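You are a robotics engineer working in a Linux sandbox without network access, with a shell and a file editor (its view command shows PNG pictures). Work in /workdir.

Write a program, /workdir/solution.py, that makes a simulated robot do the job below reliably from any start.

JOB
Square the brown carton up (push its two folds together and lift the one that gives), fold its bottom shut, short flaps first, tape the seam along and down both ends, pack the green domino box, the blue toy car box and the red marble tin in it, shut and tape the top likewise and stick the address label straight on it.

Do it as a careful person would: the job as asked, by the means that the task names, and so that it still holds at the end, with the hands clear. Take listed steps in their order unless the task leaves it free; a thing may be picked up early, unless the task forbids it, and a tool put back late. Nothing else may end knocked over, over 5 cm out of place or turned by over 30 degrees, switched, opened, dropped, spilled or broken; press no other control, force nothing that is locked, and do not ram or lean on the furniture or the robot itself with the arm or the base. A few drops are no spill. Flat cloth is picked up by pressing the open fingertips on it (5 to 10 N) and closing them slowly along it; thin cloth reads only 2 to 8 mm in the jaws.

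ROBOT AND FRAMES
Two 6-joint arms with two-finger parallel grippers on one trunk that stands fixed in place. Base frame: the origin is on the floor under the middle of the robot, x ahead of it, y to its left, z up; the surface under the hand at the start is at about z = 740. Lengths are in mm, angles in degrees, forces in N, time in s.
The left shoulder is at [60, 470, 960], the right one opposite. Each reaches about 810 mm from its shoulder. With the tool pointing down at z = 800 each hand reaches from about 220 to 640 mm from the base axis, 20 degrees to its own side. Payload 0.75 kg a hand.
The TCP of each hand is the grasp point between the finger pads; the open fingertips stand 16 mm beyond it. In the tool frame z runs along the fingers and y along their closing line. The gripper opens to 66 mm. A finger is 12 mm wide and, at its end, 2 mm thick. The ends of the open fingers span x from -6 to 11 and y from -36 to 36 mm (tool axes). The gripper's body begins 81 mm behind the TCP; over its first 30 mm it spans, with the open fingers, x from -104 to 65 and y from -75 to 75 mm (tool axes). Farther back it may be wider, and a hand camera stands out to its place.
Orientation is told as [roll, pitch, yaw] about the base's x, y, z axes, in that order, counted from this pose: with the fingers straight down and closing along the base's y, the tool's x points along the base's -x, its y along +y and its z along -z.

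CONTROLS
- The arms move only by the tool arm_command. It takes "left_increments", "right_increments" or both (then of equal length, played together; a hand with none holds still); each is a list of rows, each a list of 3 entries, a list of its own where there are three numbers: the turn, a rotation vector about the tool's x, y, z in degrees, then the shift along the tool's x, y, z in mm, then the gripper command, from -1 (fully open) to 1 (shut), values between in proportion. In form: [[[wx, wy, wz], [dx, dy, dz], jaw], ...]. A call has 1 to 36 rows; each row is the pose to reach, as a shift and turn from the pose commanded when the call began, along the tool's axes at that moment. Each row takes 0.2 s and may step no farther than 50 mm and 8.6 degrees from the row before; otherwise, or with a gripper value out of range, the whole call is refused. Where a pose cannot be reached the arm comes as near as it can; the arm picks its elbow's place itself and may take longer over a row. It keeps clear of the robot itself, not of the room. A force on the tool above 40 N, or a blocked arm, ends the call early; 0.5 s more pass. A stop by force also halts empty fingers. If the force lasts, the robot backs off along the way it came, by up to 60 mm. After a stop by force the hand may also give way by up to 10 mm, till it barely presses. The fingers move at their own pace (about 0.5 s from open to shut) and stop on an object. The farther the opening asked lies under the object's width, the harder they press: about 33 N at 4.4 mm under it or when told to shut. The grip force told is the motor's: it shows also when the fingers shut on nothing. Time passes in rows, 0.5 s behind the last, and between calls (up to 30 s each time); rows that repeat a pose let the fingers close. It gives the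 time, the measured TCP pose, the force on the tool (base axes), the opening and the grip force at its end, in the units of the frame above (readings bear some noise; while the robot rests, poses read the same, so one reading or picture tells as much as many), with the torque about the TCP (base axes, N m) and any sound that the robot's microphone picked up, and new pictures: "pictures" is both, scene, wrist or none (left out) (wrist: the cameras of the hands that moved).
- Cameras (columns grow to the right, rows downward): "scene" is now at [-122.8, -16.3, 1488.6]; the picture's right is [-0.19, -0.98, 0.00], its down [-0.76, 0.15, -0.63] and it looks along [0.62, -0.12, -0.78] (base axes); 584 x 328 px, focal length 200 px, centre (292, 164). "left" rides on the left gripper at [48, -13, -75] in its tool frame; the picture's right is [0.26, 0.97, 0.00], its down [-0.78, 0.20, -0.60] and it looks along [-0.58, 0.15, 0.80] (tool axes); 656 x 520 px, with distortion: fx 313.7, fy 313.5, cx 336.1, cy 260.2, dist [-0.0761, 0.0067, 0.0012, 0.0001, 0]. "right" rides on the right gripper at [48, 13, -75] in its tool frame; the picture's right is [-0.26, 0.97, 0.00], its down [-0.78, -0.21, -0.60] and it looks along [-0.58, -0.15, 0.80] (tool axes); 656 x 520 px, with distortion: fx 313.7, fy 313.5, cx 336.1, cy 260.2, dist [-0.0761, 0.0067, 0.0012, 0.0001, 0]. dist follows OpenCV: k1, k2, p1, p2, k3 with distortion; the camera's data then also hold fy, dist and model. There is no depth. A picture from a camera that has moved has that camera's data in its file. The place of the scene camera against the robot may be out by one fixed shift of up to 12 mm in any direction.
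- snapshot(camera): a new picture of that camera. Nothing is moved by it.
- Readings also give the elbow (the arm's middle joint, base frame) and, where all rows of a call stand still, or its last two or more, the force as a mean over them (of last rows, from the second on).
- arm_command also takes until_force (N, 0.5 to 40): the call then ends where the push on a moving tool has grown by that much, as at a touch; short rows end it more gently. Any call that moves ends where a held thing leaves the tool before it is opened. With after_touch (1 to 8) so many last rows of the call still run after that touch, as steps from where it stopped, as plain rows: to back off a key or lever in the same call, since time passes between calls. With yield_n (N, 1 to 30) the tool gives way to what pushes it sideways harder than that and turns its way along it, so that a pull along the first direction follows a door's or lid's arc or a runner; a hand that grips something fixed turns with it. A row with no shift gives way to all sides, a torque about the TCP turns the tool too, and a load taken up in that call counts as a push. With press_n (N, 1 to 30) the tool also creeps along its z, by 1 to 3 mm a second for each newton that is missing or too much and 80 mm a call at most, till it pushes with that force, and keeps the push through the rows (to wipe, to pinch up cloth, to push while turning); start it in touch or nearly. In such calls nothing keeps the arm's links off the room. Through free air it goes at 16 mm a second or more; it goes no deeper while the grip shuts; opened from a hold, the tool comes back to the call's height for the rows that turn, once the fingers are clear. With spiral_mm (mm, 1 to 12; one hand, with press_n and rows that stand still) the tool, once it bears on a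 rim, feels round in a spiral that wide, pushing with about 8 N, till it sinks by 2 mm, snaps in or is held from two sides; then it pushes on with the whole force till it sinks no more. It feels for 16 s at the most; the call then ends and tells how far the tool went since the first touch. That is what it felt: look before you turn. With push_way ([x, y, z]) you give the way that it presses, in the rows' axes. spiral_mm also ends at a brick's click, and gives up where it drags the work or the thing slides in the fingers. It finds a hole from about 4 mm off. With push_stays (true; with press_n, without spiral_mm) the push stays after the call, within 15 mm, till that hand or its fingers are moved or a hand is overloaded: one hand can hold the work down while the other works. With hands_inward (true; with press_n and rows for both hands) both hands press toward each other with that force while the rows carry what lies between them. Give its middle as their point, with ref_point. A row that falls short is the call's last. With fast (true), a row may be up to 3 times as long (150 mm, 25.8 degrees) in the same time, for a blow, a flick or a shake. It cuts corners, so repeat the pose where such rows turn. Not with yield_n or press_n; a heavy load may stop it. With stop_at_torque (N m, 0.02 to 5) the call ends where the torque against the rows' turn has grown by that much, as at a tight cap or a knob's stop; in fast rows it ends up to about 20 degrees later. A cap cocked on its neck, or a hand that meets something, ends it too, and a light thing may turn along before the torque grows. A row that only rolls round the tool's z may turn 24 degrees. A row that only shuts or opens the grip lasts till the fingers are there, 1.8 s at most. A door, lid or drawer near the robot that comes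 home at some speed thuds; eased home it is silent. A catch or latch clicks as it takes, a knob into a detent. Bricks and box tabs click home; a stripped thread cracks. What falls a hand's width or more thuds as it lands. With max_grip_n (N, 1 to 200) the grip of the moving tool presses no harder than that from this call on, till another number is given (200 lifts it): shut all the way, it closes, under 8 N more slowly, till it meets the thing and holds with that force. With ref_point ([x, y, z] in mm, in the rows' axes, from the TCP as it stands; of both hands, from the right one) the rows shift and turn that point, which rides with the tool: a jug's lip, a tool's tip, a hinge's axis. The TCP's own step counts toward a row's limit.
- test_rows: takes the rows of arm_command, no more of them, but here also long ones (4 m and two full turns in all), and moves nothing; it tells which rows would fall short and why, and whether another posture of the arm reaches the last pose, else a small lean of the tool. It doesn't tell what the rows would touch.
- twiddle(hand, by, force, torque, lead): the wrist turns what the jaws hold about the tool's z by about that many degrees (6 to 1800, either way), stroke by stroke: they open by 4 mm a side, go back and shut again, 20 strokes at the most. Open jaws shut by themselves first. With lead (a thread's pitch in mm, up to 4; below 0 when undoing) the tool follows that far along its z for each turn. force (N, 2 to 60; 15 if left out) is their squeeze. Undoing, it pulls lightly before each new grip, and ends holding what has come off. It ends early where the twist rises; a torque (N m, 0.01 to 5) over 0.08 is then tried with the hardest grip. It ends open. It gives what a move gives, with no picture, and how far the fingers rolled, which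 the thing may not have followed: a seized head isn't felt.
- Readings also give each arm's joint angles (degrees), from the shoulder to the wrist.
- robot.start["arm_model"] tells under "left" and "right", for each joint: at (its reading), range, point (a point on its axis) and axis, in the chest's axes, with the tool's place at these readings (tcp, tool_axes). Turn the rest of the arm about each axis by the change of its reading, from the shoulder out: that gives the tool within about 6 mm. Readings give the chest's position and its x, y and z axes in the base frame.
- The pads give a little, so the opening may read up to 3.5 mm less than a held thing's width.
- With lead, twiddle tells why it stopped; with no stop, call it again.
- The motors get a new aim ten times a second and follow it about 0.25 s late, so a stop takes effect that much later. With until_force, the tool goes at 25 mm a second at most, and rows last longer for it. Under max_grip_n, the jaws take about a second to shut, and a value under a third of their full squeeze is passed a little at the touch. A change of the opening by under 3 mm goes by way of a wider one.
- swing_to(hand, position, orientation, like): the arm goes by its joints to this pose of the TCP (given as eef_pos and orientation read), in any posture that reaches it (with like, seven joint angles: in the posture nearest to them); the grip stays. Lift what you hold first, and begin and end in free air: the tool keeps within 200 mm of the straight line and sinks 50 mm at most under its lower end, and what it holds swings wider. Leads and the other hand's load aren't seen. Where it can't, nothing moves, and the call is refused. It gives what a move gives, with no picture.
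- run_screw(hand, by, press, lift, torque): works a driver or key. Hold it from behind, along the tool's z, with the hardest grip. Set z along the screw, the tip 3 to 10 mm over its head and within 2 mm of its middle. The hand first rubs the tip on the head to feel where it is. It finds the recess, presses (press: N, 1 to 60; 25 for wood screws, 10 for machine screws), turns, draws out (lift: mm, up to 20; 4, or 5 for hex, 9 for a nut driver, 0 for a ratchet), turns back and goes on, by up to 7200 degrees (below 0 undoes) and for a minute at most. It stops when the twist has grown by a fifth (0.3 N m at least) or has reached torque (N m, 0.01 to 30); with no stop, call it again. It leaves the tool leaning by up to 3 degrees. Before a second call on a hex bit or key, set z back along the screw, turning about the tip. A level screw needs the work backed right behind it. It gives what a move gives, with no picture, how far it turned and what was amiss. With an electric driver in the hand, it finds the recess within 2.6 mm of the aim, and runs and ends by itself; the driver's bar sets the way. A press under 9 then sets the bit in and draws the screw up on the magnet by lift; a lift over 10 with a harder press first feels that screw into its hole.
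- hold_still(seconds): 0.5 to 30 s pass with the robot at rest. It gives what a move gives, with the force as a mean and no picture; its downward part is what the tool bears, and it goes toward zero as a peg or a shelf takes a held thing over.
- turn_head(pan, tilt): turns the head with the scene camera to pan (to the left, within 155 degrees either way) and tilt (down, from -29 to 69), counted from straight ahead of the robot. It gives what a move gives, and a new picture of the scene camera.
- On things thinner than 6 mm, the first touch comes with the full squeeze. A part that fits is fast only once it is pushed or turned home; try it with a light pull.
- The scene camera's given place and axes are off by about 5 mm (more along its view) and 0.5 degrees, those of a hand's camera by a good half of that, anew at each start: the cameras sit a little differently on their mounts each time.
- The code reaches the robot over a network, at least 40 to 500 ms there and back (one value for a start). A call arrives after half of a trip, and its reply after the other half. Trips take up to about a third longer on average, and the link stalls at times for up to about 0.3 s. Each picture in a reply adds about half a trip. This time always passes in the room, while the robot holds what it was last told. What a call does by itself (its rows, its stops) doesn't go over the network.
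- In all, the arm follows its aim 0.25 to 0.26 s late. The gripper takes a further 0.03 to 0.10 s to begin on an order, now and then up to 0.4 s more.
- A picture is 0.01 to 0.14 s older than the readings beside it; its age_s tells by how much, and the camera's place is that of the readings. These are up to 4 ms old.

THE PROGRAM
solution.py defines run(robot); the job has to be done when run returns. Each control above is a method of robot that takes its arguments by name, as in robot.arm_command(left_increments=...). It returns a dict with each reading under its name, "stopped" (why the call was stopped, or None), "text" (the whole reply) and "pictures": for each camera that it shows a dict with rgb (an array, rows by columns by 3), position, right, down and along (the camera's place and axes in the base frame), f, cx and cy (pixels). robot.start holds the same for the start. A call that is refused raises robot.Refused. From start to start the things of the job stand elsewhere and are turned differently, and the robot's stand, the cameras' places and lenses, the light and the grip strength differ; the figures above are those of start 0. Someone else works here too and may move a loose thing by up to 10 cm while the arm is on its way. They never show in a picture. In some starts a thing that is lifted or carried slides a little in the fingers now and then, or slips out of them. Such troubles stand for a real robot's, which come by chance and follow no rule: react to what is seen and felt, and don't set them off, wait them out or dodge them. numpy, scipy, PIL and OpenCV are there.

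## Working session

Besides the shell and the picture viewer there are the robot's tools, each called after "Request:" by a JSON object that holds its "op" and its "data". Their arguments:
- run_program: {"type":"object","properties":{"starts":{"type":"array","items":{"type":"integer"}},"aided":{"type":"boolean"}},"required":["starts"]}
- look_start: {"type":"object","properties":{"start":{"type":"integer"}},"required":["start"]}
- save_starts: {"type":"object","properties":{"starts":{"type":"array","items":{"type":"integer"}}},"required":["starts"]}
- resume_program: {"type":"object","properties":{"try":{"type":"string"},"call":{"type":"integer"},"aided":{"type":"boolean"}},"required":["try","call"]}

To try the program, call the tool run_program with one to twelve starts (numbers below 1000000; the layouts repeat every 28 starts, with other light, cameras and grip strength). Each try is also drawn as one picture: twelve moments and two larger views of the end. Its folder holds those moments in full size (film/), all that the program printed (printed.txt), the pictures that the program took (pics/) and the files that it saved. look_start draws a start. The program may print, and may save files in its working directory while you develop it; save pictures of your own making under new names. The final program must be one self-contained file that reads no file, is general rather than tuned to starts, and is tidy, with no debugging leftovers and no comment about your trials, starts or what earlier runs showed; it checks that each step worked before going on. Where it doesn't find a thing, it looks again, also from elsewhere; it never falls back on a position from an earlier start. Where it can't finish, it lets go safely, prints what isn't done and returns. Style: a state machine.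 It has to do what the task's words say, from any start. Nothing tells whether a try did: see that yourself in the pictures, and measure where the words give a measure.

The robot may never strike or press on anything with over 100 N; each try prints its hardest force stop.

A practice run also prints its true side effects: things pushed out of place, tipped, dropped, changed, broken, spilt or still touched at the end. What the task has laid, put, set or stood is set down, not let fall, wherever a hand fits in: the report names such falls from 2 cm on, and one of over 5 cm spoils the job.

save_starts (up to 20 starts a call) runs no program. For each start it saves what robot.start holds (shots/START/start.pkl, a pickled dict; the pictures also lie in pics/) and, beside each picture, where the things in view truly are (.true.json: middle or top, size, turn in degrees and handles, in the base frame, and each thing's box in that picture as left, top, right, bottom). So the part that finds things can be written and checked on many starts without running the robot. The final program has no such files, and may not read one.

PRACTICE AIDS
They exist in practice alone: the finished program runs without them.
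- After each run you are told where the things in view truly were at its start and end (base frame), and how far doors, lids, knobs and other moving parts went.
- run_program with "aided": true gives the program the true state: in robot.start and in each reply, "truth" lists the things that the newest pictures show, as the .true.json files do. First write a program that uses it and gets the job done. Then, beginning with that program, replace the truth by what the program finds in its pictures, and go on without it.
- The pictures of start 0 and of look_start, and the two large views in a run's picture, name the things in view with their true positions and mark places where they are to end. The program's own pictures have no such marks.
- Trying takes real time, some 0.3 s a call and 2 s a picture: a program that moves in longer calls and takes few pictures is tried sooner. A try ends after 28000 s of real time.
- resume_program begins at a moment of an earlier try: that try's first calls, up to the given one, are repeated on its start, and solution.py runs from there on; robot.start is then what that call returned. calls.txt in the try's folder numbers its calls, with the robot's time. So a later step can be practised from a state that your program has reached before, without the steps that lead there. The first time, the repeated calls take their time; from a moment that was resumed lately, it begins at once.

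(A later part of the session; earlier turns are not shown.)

```bash
cd /workdir; ls; ls src dev tools; wc -l src/*; cat src/a_geo.py src/b_route.py
```

```text
L
__pycache__
dev
pics
runs
shots
solution.py
src
start0
tools
view
dev:
devlib.py
e1.py
e10.py
e11.py
e12.py
e13.py
e14.py
e15.py
e16.py
e17.py
e18.py
e19.py
e2.py
e20.py
e21.py
e22.py
e23.py
e24.py
e25.py
e26.py
e27.py
e28.py
e29.py
e3.py
e30.py
e31.py
e32.py
e33.py
e34.py
e35.py
e36.py
e37.py
e38.py
e39.py
e4.py
e40.py
e5.py
e6.py
e7.py
e8.py
e9.py
kin.py
lib0.py
old_cam.py

src:
a_geo.py
b_route.py
c_rig.py
d_cam.py
e_calib.py
f_things.py
g_bench.py
h_job.py
y_run.py

tools:
b2.py
ba.py
base.py
c1.py
design.py
design2.py
dry
errs.py
lag1.py
lag2.py
lag3.py
lag4.py
last
lay.py
mk
mont.py
p0.py
p1.py
p2.py
p3.py
p4.py
p5.py
p6.py
p7.py
p8.py
study.py
t.py
t2.py
t3.py
t4.py
t5.py
  205 src/a_geo.py
  105 src/b_route.py
  274 src/c_rig.py
   90 src/d_cam.py
  151 src/e_calib.py
  183 src/f_things.py
  175 src/g_bench.py
  156 src/h_job.py
   18 src/y_run.py
 1357 total
import re
from collections import Counter, namedtuple
from functools import cached_property, partial

import numpy as np
import cv2
from scipy import ndimage
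from scipy.linalg import block_diag
from scipy.sparse import coo_matrix
from scipy.sparse.csgraph import connected_components, shortest_path
from scipy.spatial.transform import Rotation

# ---------------------------------------------------------------- geometry

TABLE = 740.0
UP = np.array([0.0, 0.0, 1.0])
TOOL_DOWN = np.diag([-1.0, 1.0, -1.0])


def V(*values):
    return np.array(values, float)


def norm(v):
    return float(np.linalg.norm(v))


def unit(v):
    return np.asarray(v, float) / norm(v)


def wrap(angle, period=360.0):
    return (angle + period / 2) % period - period / 2


def sind(angle):
    return np.sin(np.radians(angle))


def cosd(angle):
    return np.cos(np.radians(angle))


def heading(v):
    return float(np.degrees(np.arctan2(v[1], v[0])))


def Rx(a):
    c, s = cosd(a), sind(a)
    return np.array([[1, 0, 0], [0, c, -s], [0, s, c]])


def Ry(a):
    c, s = cosd(a), sind(a)
    return np.array([[c, 0, s], [0, 1, 0], [-s, 0, c]])


def Rz(a):
    c, s = cosd(a), sind(a)
    return np.array([[c, -s, 0], [s, c, 0], [0, 0, 1]])


def turn(vector):
    """Rotation matrix of a rotation vector in degrees."""
    return cv2.Rodrigues(np.radians(np.asarray(vector, float)))[0]


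def turn_of(R):
    """Rotation vector, in degrees, of a rotation matrix."""
    return Rotation.from_matrix(R).as_rotvec(degrees=True)


def from_rpy(angles):
    return Rz(angles[2]) @ Ry(angles[1]) @ Rx(angles[0]) @ TOOL_DOWN


def to_rpy(R):
    return Rotation.from_matrix(R @ TOOL_DOWN).as_euler("xyz", degrees=True)


def axes(z, x=None, y=None):
    """Axes with the given z, and with x or y as near as can be to the given one."""
    z = unit(z)
    if x is not None:
        y = np.cross(z, x)
    x = unit(np.cross(y, z))
    return np.column_stack([x, np.cross(z, x), z])


class Pose:
    """A rigid frame. pose @ other chains frames; pose.at(...) maps points out of it."""

    def __init__(self, p, R=None):
        self.p = np.array(p, float)
        self.R = np.eye(3) if R is None else np.array(R, float)

    def __matmul__(self, other):
        return Pose(self.p + self.R @ other.p, self.R @ other.R)

    def __add__(self, shift):
        return Pose(self.p + shift, self.R)

    def __sub__(self, shift):
        return Pose(self.p - shift, self.R)

    def inv(self):
        return Pose(-self.R.T @ self.p, self.R.T)

    def at(self, *point):
        return np.asarray(point[0] if len(point) == 1 else point, float) @ self.R.T + self.p

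    def local(self, points):
        return (np.asarray(points, float) - self.p) @ self.R

    def shifted(self, *shift):
        return Pose(self.at(*shift), self.R)

    def turned(self, vector, about):
        R = turn(vector)
        return Pose(about + R @ (self.p - about), R @ self.R)

    def blend(self, other, t):
        return Pose(self.p + t * (other.p - self.p), self.R @ turn(t * turn_of(self.R.T @ other.R)))

    def gap(self, other):
        return norm(self.p - other.p), norm(turn_of(self.R.T @ other.R))

    @property
    def yaw(self):
        return heading(self.R[:, 0])


class Trouble(Exception):
    """A step that did not work out."""


# ---------------------------------------------------------------- arm kinematics

SHOULDER = {"left": V(60, 470, 960), "right": V(60, -470, 960)}
BASE = {side: Pose(point) for side, point in SHOULDER.items()}      # where calibration finds the shoulders to be
SIDE = {"left": 1.0, "right": -1.0}
UPPER_ARM, ELBOW_KINK, FOREARM, HAND = 305.94, 11.31, 300.0, 199.8
JOINT_LOW = V(-175, -104, 2, -175, -105, -175)
JOINT_HIGH = V(175, 70, 178, 175, 126, 175)


def links(side, q, base=None):
    """Elbow, wrist centre and tool pose at the given joint angles, with the arm on its true base or another."""
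    s, base = -SIDE[side], base or BASE[side]
    waist = base.R @ Rz(s * q[0])
    elbow = base.p + UPPER_ARM * (waist @ Ry(q[1] + ELBOW_KINK))[:, 2]
    forearm = waist @ Ry(q[1] + q[2])
    wrist = elbow + FOREARM * forearm[:, 2]
    R = forearm @ Rz(s * q[3]) @ Ry(q[4]) @ Rz(s * q[5])
    return elbow, wrist, Pose(wrist + HAND * R[:, 2], R)


def forward(side, q, base=None):
    return links(side, q, base)[2]


def levers(side, q):
    """How elbow, wrist and TCP move with each joint, in metres a radian: [joint, point, axis]."""
    def points(angles):
        elbow, wrist, tool = links(side, angles)
        return np.array([elbow, wrist, tool.p])
    return (np.array([points(q + 0.01 * row) for row in np.eye(6)]) - points(q)) / np.radians(10)


def postures(side, pose):
    """The two sets of joint angles that give a tool pose (none if it is too far)."""
    s, pose = -SIDE[side], BASE[side].inv() @ pose
    w = pose.p - HAND * pose.R[:, 2]
    d = norm(w)
    if not 60 < d < UPPER_ARM + FOREARM - 0.3:
        return []
    lean = np.degrees(np.arctan2(np.hypot(w[0], w[1]), w[2]))
    q2 = lean - ELBOW_KINK - np.degrees(np.arccos((UPPER_ARM**2 + d * d - FOREARM**2) / (2 * UPPER_ARM * d)))
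    q3 = lean - q2 + np.degrees(np.arccos((FOREARM**2 + d * d - UPPER_ARM**2) / (2 * FOREARM * d)))
    M = (Rz(heading(w)) @ Ry(q2 + q3)).T @ pose.R
    q4, q6 = heading(M[:, 2]), heading([-M[2, 0], M[2, 1]])
    q5 = np.degrees(np.arccos(np.clip(M[2, 2], -1, 1)))
    return [V(s * heading(w), q2, q3, s * wrap(q4 + flip), sign * q5, s * wrap(q6 + flip))
            for flip, sign in ((0, 1), (180, -1))]


def nearest_posture(side, pose, near):
    options = [near + wrap(q - near) for q in postures(side, pose)]
    return min(options, key=lambda q: norm(q - near)) if options else None


def within_reach(side, pose, reach=588.0):
    """The pose, leant about the fingertips toward the shoulder as far as the reach demands."""
    tips = pose.at(0, 0, 16)
    for _ in range(40):
        wrist = pose.at(0, 0, -HAND)
        if norm(wrist - SHOULDER[side]) <= reach:
            break
        pose = pose.turned(unit(np.cross(wrist - tips, SHOULDER[side] - tips)), tips)
    return pose


def slack(q):
    """Degrees left to the nearest joint limit; a nearly straight elbow counts as one."""
    return float(min(np.min(q - JOINT_LOW), np.min(JOINT_HIGH - q), q[2] - 22))

# ---------------------------------------------------------------- finding a free way


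def lattice(xs, ys, zs):
    return np.array([(x, y, z) for x in xs for y in ys for z in zs], float)


GRIPPER_BODY = np.vstack([lattice((-18, 18), np.linspace(-78, 78, 5), (-75, -112)),
                          lattice((62,), (-34, 0, 34), (-75, -110)),
                          lattice((-115, -86, -58), (-21, 21), (-88, -120, -155)),
                          lattice((-32, 32), (-32, 32), (-150, -200))])


FINGER = [np.vstack([lattice((-6, 11), (0, 3), (17,)), lattice((-15, 18), (0, 25), (-38,))]),
          lattice((-15, 18), (0, 42), (-40, -75))]


def hand_points(gap):
    """Points on the outside of a hand, in the tool frame. The fingers are wedges."""
    fingers = [lattice((-6 - 0.25 * d, 11 + 0.25 * d), np.array([-1, 1]) * (gap / 2 + 2 + min(0.45 * d, 24)), (16 - d,))
               for d in (0, 22, 44, 66)]
    return np.vstack(fingers + [GRIPPER_BODY])


def arm_parts(side, q, gap):
    """Fingers, limbs and gripper body as convex parts, to blank them out of pictures."""
    elbow, wrist, tool = links(side, q)
    fingers = [tool.at(part * V(1, s, 1) + V(0, s * gap / 2, 0)) for s in (-1, 1) for part in FINGER]
    limbs = [np.vstack([lattice((-42, 42), (-42, 42), (-42, 42)) + end for end in ends])
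             for ends in ((SHOULDER[side], elbow), (elbow, wrist))]
    return fingers, limbs, tool.at(GRIPPER_BODY)


class Block:
    """A box to keep clear of, given by two opposite corners in a frame."""

    def __init__(self, frame, low, high):
        self.frame, self.low, self.high = frame, V(*low), V(*high)

    def distance(self, points):
        local = self.frame.local(points)
        beyond = np.maximum(self.low - local, local - self.high)
        return np.linalg.norm(np.maximum(beyond, 0), axis=-1) + np.minimum(beyond.max(-1), 0)


ORIGIN = Pose((0, 0, 0))
FURNITURE = [Block(ORIGIN, (0, -2000, 0), (2000, 2000, TABLE)), Block(ORIGIN, (-500, -800, 0), (213, 800, 833))]


def clearance(arm, q, blocks):
    """The least distance from hand, load and forearm to any of the blocks."""
    elbow, wrist, tool = links(arm.side, q)
    outline = tool.at(np.vstack([hand_points(arm.gap), arm.load]))
    forearm = np.linspace(elbow, wrist, 6)
    return min(min(b.distance(outline).min(), b.distance(forearm).min() - 40) for b in blocks)


def blocks_of(arm):
    """An arm where it stands, as blocks for the other one to avoid."""
    elbow, wrist, tool = links(arm.side, arm.q_goal)
    blocks = [Block(tool, (-25, -60, -80), (30, 60, 16)), Block(tool, (-115, -80, -215), (62, 80, -75)),
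              Block(Pose(elbow, axes(wrist - elbow, x=UP)), (-40, -40, -40), (40, 40, FOREARM + 40))]
    return blocks + ([Block(tool, arm.load.min(0), arm.load.max(0))] if len(arm.load) else [])


def joint_length(a, b):
    return norm((a - b) * V(1, 1, 0.8, 0.4, 0.5, 0.25))


def find_route(arm, target, blocks, margin=28.0):
    """Joint angles to pass, the target last, that keep the arm clear of the blocks."""
    nodes = [arm.q_goal, target]
    ends = [(forward(arm.side, q), clearance(arm, q, blocks)) for q in nodes]

    def free(q):
        tool = forward(arm.side, q)
        needed = min([margin] + [room - 4 + 0.15 * norm(tool.p - pose.p) for pose, room in ends])
        return slack(q) >= 0 and clearance(arm, q, blocks) >= needed

    def open_between(a, b):
        steps = np.linspace(a, b, int(joint_length(a, b) / 1.5) + 2)
        return all(free(q) for q in np.random.default_rng(0).permutation(steps))

    random = np.random.default_rng(0)
    shut = set()
    for _ in range(8):
        while True:
            cost = np.array([[0 if (i, j) in shut else joint_length(a, b) + 10 for j, b in enumerate(nodes)]
                             for i, a in enumerate(nodes)])
            before = shortest_path(cost, indices=0, return_predecessors=True)[1]
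            if before[1] < 0:
                break
            way = [1]
            while way[0]:
                way.insert(0, before[way[0]])
            blocked = next(((i, j) for i, j in zip(way, way[1:]) if not open_between(nodes[i], nodes[j])), None)
            if blocked is None:
                return [nodes[i] for i in way[1:]]
            shut |= {blocked, blocked[::-1]}
        for t in np.repeat((0, 0.5, 1), 5):
            q = nodes[0] + t * (target - nodes[0]) + random.normal(V(-6, -14, 0, 0, 0, 0), V(10, 10, 12, 10, 14, 10))
            if free(q):
                nodes.append(q)
    raise Trouble("there is no free way for the %s arm" % arm.side)
```

```bash
cd /workdir; cat src/c_rig.py src/d_cam.py
```

```text
# ---------------------------------------------------------------- moving the arms

OPEN, SHUT = -1.0, 1.0
Row = namedtuple("Row", "aim q play jaw push")


def jaw_for(gap):
    return float(np.clip(1 - gap / 33.0, OPEN, SHUT))


class Arm:
    """One arm. All poses and joint angles are true ones, that is readings plus offsets."""

    SOFTNESS = V(0.33, 0.21, 0.2, 0.72, 0.3, 2.0)    # degrees that each joint gives per N m
    MASSES = V(0.92, 0.87, 0.3)                      # kg, as if at elbow, wrist and TCP

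    def __init__(self, side):
        self.side = side
        self.offsets = np.zeros(6)      # true joint angles less the motors' readings
        self.mount = None               # the hand camera in the tool frame
        self.table_colour = None        # as that camera sees it
        self.q_read = None
        self.aim = None                 # pose last commanded, as the motors count
        self.unsure = False             # whether a stop has left that pose in doubt
        self.q_goal = None              # joint angles last asked for
        self.play = np.zeros(6)         # the way each joint last moved, -1 to 1
        self.trim = np.zeros(6)         # lag that the friction model leaves over
        self.push = np.zeros(3)         # force that the tool is to exert
        self.jaw = OPEN
        self.force = np.zeros(3)
        self.gap = 66.0
        self.held = None                # the thing in the fingers
        self.hold = None                # its pose in the tool frame

    def read(self, reply):
        self.q_read = np.delete(V(*reply[self.side + "_joint angles"]), 2)
        self.as_read = Pose(reply[self.side + "_eef_pos"], from_rpy(reply[self.side + "_orientation"]))
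        self.force = V(*reply[self.side + "_ft_force"])
        self.gap = reply[self.side + "_finger_gap"]

    @property
    def q(self):
        return self.q_read + self.offsets

    @property
    def pose(self):
        return forward(self.side, self.q)

    @property
    def goal(self):
        return forward(self.side, self.q_goal)

    @property
    def tips(self):
        return self.pose.at(0, 0, 16)

    @property
    def load(self):
        """Points on what the hand holds, in the tool frame."""
        return self.hold.at(self.held.bulk) if self.held else np.zeros((0, 3))

    def command_for(self, q, play, push=(0, 0, 0)):
        """The pose to command so that weight, friction and the push leave the joints at q."""
        arms = levers(self.side, q)
        load = -9.81 * arms[:, :, 2] @ self.MASSES
        sag = V(0, 0.31, -0.16, 0, 0.05, 0) + V(0, 0.165, 0.13, 0.86, 0.26, 0) * load
        friction = V(0.18, 0.52, 0.43, 0.15, 0.26, 0.2) + V(0, 0.098, 0, 0.25, 0.07, 0) * np.abs(load)
        give = self.SOFTNESS * (arms[:, 2] @ push)
        return forward(self.side, q - self.offsets - sag + friction * play - self.trim + give, Pose(SHOULDER[self.side]))

    def solve(self, pose, near=None):
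        q = nearest_posture(self.side, pose, self.q_goal if near is None else near)
        if q is None or slack(q) < 0:
            raise Trouble("the %s hand cannot reach %s" % (self.side, np.round(pose.p)))
        return q


class Rig:
    """Both arms, and the calls that move them."""

    ROW, ROWS = (49.0, 8.4), 36

    def __init__(self, robot):
        self.robot = robot
        self.left, self.right = self.arms = Arm("left"), Arm("right")
        self.things = []                # what stands on the table
        self.fences = []                # further blocks to keep out of
        self.head = ORIGIN              # correction to the told pose of the scene camera
        self.table_colour = None        # as that camera sees it
        self.take(robot.start)
        for arm in self.arms:
            arm.aim, arm.q_goal = arm.as_read, arm.q
            arm.mount = arm.as_read.inv() @ mount_of(robot.start["pictures"][arm.side])

    def take(self, reply):
        for arm in self.arms:
            if arm.side + "_eef_pos" in reply:
                arm.read(reply)
                if arm.held:
                    arm.held.pose = arm.pose @ arm.hold
        return reply

    def call(self, name, **arguments):
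        return self.take(getattr(self.robot, name)(**arguments))

    def swing(self, arm, q, push=(0, 0, 0)):
        """Go by the joints through free air. This also makes the commanded pose known exactly."""
        arm.play = np.clip(np.trunc((q - arm.q) / 0.3), -1, 1)
        arm.trim = np.zeros(6)
        aim = arm.command_for(q, arm.play, push)
        self.call("swing_to", hand=arm.side, position=aim.p.tolist(), orientation=to_rpy(aim.R).tolist(),
                  like=np.insert(q - arm.offsets, 2, 0).tolist())
        arm.aim, arm.q_goal, arm.unsure = aim, np.array(q), False

    def run(self, joints, jaws=None, push=None, rest=False, **options):
        """Play lists of joint angles, one list for each moving arm, in step. Trouble if that is stopped.

        jaws gives lists of gripper commands likewise, push the forces to build up on the way.
        With rest the command ends in the middle of the friction, where the joints do not creep.
        """
        count = max(len(qs) for qs in joints.values())
        plan = {}
        for arm, qs in joints.items():
            grips, force = (jaws or {}).get(arm, [arm.jaw]), (push or {}).get(arm, arm.push)
            plan[arm] = [(qs[min(i, len(qs) - 1)], grips[min(i, len(grips) - 1)],
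                          arm.push + (force - arm.push) * min(i + 1, count) / count, i < count + 2)
                         for i in range(count + 3 * rest)]
        done, slips = 0, 0
        while done < count + 3 * rest:
            rows, reached = self.rows_for({arm: steps[done:] for arm, steps in plan.items()})
            stop = self.send(rows, options)
            if not stop:
                done += reached[-1]
                continue
            # Fingers that only brush past card count as holding it, so this stop can be idle.
            slips += 1
            if "left the tool" not in stop or slips > 8 or any(arm.held and arm.gap < arm.held.width / 2 for arm in joints):
                raise Trouble("a move was stopped: " + stop.splitlines()[0])
            for arm in joints:
                self.swing(arm, arm.q, plan[arm][min(done + reached[-1], count) - 1][2])
            row = re.search(r"row (\d+)", stop)
            done += ([0] + reached)[min(int(row.group(1)) - 1, len(reached))] if row else 0

    def rows_for(self, plan):
        """Rows for one call, and for each row how many steps of the plan are done after it."""
        last = {arm: Row(arm.aim, arm.q_goal, arm.play, arm.jaw, arm.push) for arm in plan}
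        rows, reached = {arm: [] for arm in plan}, []
        for i, steps in enumerate(zip(*plan.values())):
            new, parts = {}, 1
            for arm, (q, jaw, force, moving) in zip(plan, steps):
                play = np.clip(last[arm].play + (q - last[arm].q) / 0.15, -1, 1) * moving
                arm.trim = arm.trim * np.exp(-np.abs(q - last[arm].q) / 4)
                new[arm] = Row(arm.command_for(q, play, force), q, play, jaw, force)
                parts = max(parts, *np.ceil(np.divide(last[arm].aim.gap(new[arm].aim), self.ROW)).astype(int))
            if len(reached) + parts > self.ROWS and reached:
                break
            for arm in plan:
                rows[arm] += [new[arm]._replace(aim=last[arm].aim.blend(new[arm].aim, t))
                              for t in np.arange(1, parts + 1) / parts]
            reached += [i] * (parts - 1) + [i + 1]
            last = new
        return rows, reached

    def send(self, rows, options):
        """One call of arm_command. Gives the reason if it was stopped."""
        arguments = dict(options, pictures="none")
        for arm, arm_rows in rows.items():
            steps = [(arm.aim.inv() @ row.aim, row.jaw) for row in arm_rows]
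            arguments[arm.side + "_increments"] = [[turn_of(s.R).tolist(), s.p.tolist(), float(jaw)] for s, jaw in steps]
        reply = self.call("arm_command", **arguments)
        for arm, arm_rows in rows.items():
            if reply["stopped"]:
                row = min(arm_rows, key=lambda r: sum(r.aim.gap(arm.as_read)))
                arm.aim, arm.q_goal, arm.jaw, arm.push, arm.unsure = arm.as_read, arm.q, row.jaw, np.zeros(3), True
            else:
                arm.aim, arm.q_goal, arm.play, arm.jaw, arm.push = arm_rows[-1]
        return reply["stopped"] and "%s %s" % (reply["stopped"], reply["text"])

    def move(self, paths, step=25.0, spin=6.0, hold=0, **options):
        """Move tools along straight lines. paths maps arms to their poses, or is a list of such maps."""
        if isinstance(paths, list):
            paths = {arm: [stage[arm] for stage in paths] for arm in paths[0]}
        paths = {arm: p if isinstance(p, list) else [p] for arm, p in paths.items()}
        now = {arm: arm.goal for arm in paths}
        joints = {arm: [] for arm in paths}
        for i in range(max(len(p) for p in paths.values())):
            ahead = {arm: p[min(i, len(p) - 1)] for arm, p in paths.items()}
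            parts = max(1, *(int(np.ceil(max(np.divide(now[arm].gap(ahead[arm]), (step, spin))) - 1e-6)) for arm in paths))
            for arm in paths:
                for t in np.arange(1, parts + 1) / parts:
                    joints[arm].append(arm.solve(now[arm].blend(ahead[arm], t), joints[arm][-1] if joints[arm] else None))
            now = ahead
        self.run({arm: qs + qs[-1:] * hold for arm, qs in joints.items()}, **options)

    def glide(self, arm, stops, step=42.0, spin=7.5, **options):
        """Move by the joints, evenly, through a list of joint angles."""
        joints, q = [], arm.q_goal
        for stop in stops:
            probe = [forward(arm.side, q + t * (stop - q)) for t in np.linspace(0, 1, 9)]
            parts = max(max(np.divide(a.gap(b), (step, spin))) for a, b in zip(probe, probe[1:])) * 8
            parts = int(np.ceil(max(parts, np.abs(stop - q).max() / 10, 1)))
            joints += [q + t * (stop - q) for t in np.arange(1, parts + 1) / parts]
            q = stop
        self.run({arm: joints}, **options)

    def other(self, arm):
        return self.left if arm is self.right else self.right

    def standing(self, *but):
        """The things with a known place that are in no hand."""
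        return [t for t in self.things if t.pose and t not in but + (self.left.held, self.right.held)]

    def surroundings(self, *but):
        return FURNITURE + self.fences + [thing.block() for thing in self.standing(*but)]

    def obstacles(self, arm):
        return self.surroundings() + blocks_of(self.other(arm))

    def posture_for(self, arm, poses):
        """Joint angles for the first pose, such that the others can follow without a wrist flip."""
        best = None
        for first in postures(arm.side, poses[0]):
            qs = [first]
            for a, b in zip(poses, poses[1:]):
                for t in (0.25, 0.5, 0.75, 1):
                    qs.append(None if qs[-1] is None else nearest_posture(arm.side, a.blend(b, t), qs[-1]))
            if qs[-1] is not None and min(map(slack, qs)) >= 0:
                cost = joint_length(first, arm.q_goal) + 8 * max(12 - min(map(slack, qs)), 0) + 40 * (first[4] < 0)
                if best is None or cost < best[0]:
                    best = cost, first
        if best is None:
            raise Trouble("the %s hand cannot reach %s" % (arm.side, np.round(poses[0].p)))
        return best[1]

    def travel(self, arm, *poses, jaw=None):
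        """Go round all obstacles to the first pose, or to joint angles. The other poses are the ones to follow."""
        target = self.posture_for(arm, poses) if isinstance(poses[0], Pose) else poses[0]
        self.glide(arm, find_route(arm, target, self.obstacles(arm)), rest=not arm.unsure)
        if arm.unsure:
            self.swing(arm, target, arm.push)
        if jaw not in (None, arm.jaw):
            self.grip({arm: jaw})

    def settle(self, *arms, within=2.5, tries=2):
        """Correct what is left between the goal and the reading. For free air only."""
        for _ in range(tries):
            off = [a for a in arms if a.pose.gap(a.goal)[0] > within or a.pose.gap(a.goal)[1] > 0.4 * within]
            if not off:
                return
            for arm in off:
                error = arm.q - arm.q_goal
                error[np.abs(error) < V(0.06, 0.06, 0.08, 0.15, 0.15, 0.25)] = 0
                reverse = error * arm.play > 0
                error[reverse & (np.abs(error) < 0.25)] = 0
                arm.play = np.where(error != 0, -np.sign(error), arm.play)
                arm.trim = np.clip(np.where(reverse & (error != 0), -0.1 * np.sign(error), arm.trim + error), -2, 2)
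            self.run({arm: [arm.q_goal] for arm in off}, rest=True)

    def grip(self, jaws, rows=3, **options):
        self.run({arm: [arm.q_goal] * rows for arm in jaws}, {arm: [jaw] for arm, jaw in jaws.items()}, **options)

    def press(self, forces, rows=3):
        self.run({arm: [arm.q_goal] * rows for arm in forces}, push=forces)

    def picture(self, arm=None):
        """A new picture of an arm's camera, or of the scene camera, with its true place."""
        name = arm.side if arm else "scene"
        data = self.call("snapshot", camera=name)["pictures"][name]
        hands = []
        for each in self.arms:
            fingers, limbs, body = arm_parts(each.side, each.q, each.gap)
            hands += fingers + limbs + [body] * (each is not arm)
        return Camera(data, arm.pose @ arm.mount if arm else self.head @ mount_of(data), hands, (arm or self).table_colour)

# ---------------------------------------------------------------- cameras and colours


def mount_of(data):
    """The pose (x right, y down, z along) that the robot tells for a picture."""
    return Pose(data["position"], axes(data["along"], x=data["right"]))


def ramp(values, low, high):
    return np.clip((values - low) / (high - low), 0, 1)


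class Camera:
    """A picture, freed of lens distortion, with the pose that it was taken from."""

    def __init__(self, data, pose, hands=(), table_colour=None):
        rgb = np.asarray(data["rgb"], np.uint8)
        zoom = 2 if data["f"] < 250 else 1
        self.pose, self.hands, self.table_colour = pose, hands, table_colour
        self.size = (rgb.shape[1] * zoom, rgb.shape[0] * zoom)
        self.f, self.centre = data["f"] * zoom * 0.96, V(data["cx"], data["cy"]) * zoom
        lens = np.array([[data["f"], 0, data["cx"]], [0, data.get("fy", data["f"]), data["cy"]], [0, 0, 1]])
        ideal = np.array([[self.f, 0, self.centre[0]], [0, self.f, self.centre[1]], [0, 0, 1]])
        maps = cv2.initUndistortRectifyMap(lens, V(*data.get("dist", np.zeros(5))), None, ideal, self.size, cv2.CV_32FC1)
        self.rgb = cv2.remap(rgb, *maps, cv2.INTER_CUBIC, borderMode=cv2.BORDER_REPLICATE)

    def project(self, points):
        local = self.pose.local(points)
        return self.centre + self.f * local[..., :2] / np.maximum(local[..., 2:], 1.0)

    def on_level(self, pixel, z):
        ray = self.pose.R @ np.append((pixel - self.centre) / self.f, 1)
        return self.pose.p + ray * (z - self.pose.p[2]) / min(ray[2], -1e-3)

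    def silhouette(self, parts, near=12.0):
        """The mask that convex parts, each given by its corner points, cover in the picture."""
        mask = np.zeros(self.size[::-1], np.uint8)
        for points in parts:
            local = self.pose.local(points)
            ahead, behind = local[local[:, 2] >= near], local[local[:, 2] < near][:, None]
            cuts = ahead + (behind - ahead) * (ahead[:, 2:] - near) / (ahead[:, 2:] - behind[:, :, 2:])
            local = np.vstack([ahead, cuts.reshape(-1, 3)])
            if len(local):
                pixels = np.clip(self.centre + self.f * local[:, :2] / local[:, 2:], -2e4, 2e4)
                cv2.fillConvexPoly(mask, cv2.convexHull(np.round(16 * pixels).astype(np.int32)), 1, cv2.LINE_8, 4)
        return mask

    @cached_property
    def clear(self):
        """Where the robot is not in the way."""
        return 1 - cv2.dilate(self.silhouette(self.hands), np.ones((7, 7), np.uint8))

    def pixels_at(self, points):
        """Rows and columns of those points that the picture shows."""
        pixels = np.round(self.project(points)).astype(int)
        columns, rows = pixels[((pixels >= 0) & (pixels < self.size)).all(1)].T
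        return rows[self.clear[rows, columns] > 0], columns[self.clear[rows, columns] > 0]

    @cached_property
    def colours(self):
        """How surely each pixel has each of the job's colours, from 0 to 1, judged against the table's."""
        r, g, b = np.moveaxis(np.log(cv2.GaussianBlur(self.rgb.astype(np.float32), None, 0.8) + 3) - self.table_colour, 2, 0)
        warm, cool, light = r - g, b - g, np.maximum(np.maximum(r, g), b)
        lit = ramp(light, -1.35, -0.95)
        brownish = ramp(cool, -0.09, -0.19) * ramp(warm, -0.12, -0.02) * ramp(warm + 0.6 * cool, 0.22, 0.08) * lit
        return {"lit": lit, "brown": brownish,
                "orange": brownish * ramp(warm - cool, 0.5, 0.7) * ramp(warm, 0.12, 0.2),
                "red": ramp(warm + 0.4 * cool, 0.3, 0.55) * lit,
                "green": ramp(warm + cool, -0.2, -0.45) * ramp(cool, 0.15, 0.05) * ramp(warm, -0.15, -0.25) * lit,
                "blue": ramp(cool - warm, 0.45, 0.7) * ramp(cool, 0.15, 0.28) * lit,
                "yellow": ramp(cool, -0.3, -0.6) * ramp(warm + 0.15 * cool, 0.08, 0) * ramp(light, 0, 0.3),
                "white": ramp(light - 2.5 * np.maximum(warm, -0.14), 0.55, 0.85) * ramp(np.hypot(warm + 0.1, cool), 0.24, 0.17)}

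    def share(self, colour, points):
        """How much of a colour the picture shows at these points, and how many of them it shows."""
        seen = self.pixels_at(points)
        return float(self.colours[colour][seen].sum() / max(len(seen[0]), 1)), len(seen[0]) / len(points)


def table_colour(cameras):
    """The colour that these pictures show the bare table in, as logarithms."""
    points = lattice(np.linspace(300, 700, 40), np.linspace(-560, 420, 60), (TABLE,))
    logs = np.log(np.vstack([camera.rgb[camera.pixels_at(points)] for camera in cameras]) + 3.0)
    tints = logs[:, [0, 2]] - logs[:, 1:2]
    middle = V(0.15, -0.12)
    for radius in (0.15, 0.1, 0.07, 0.05, 0.05):
        near = np.linalg.norm(tints - middle, axis=1) < radius
        middle = np.median(tints[near], axis=0) if near.any() else middle
    return (np.median(logs[near if near.any() else ~near, 1]) + V(middle[0], 0, middle[1])).astype(np.float32)
```

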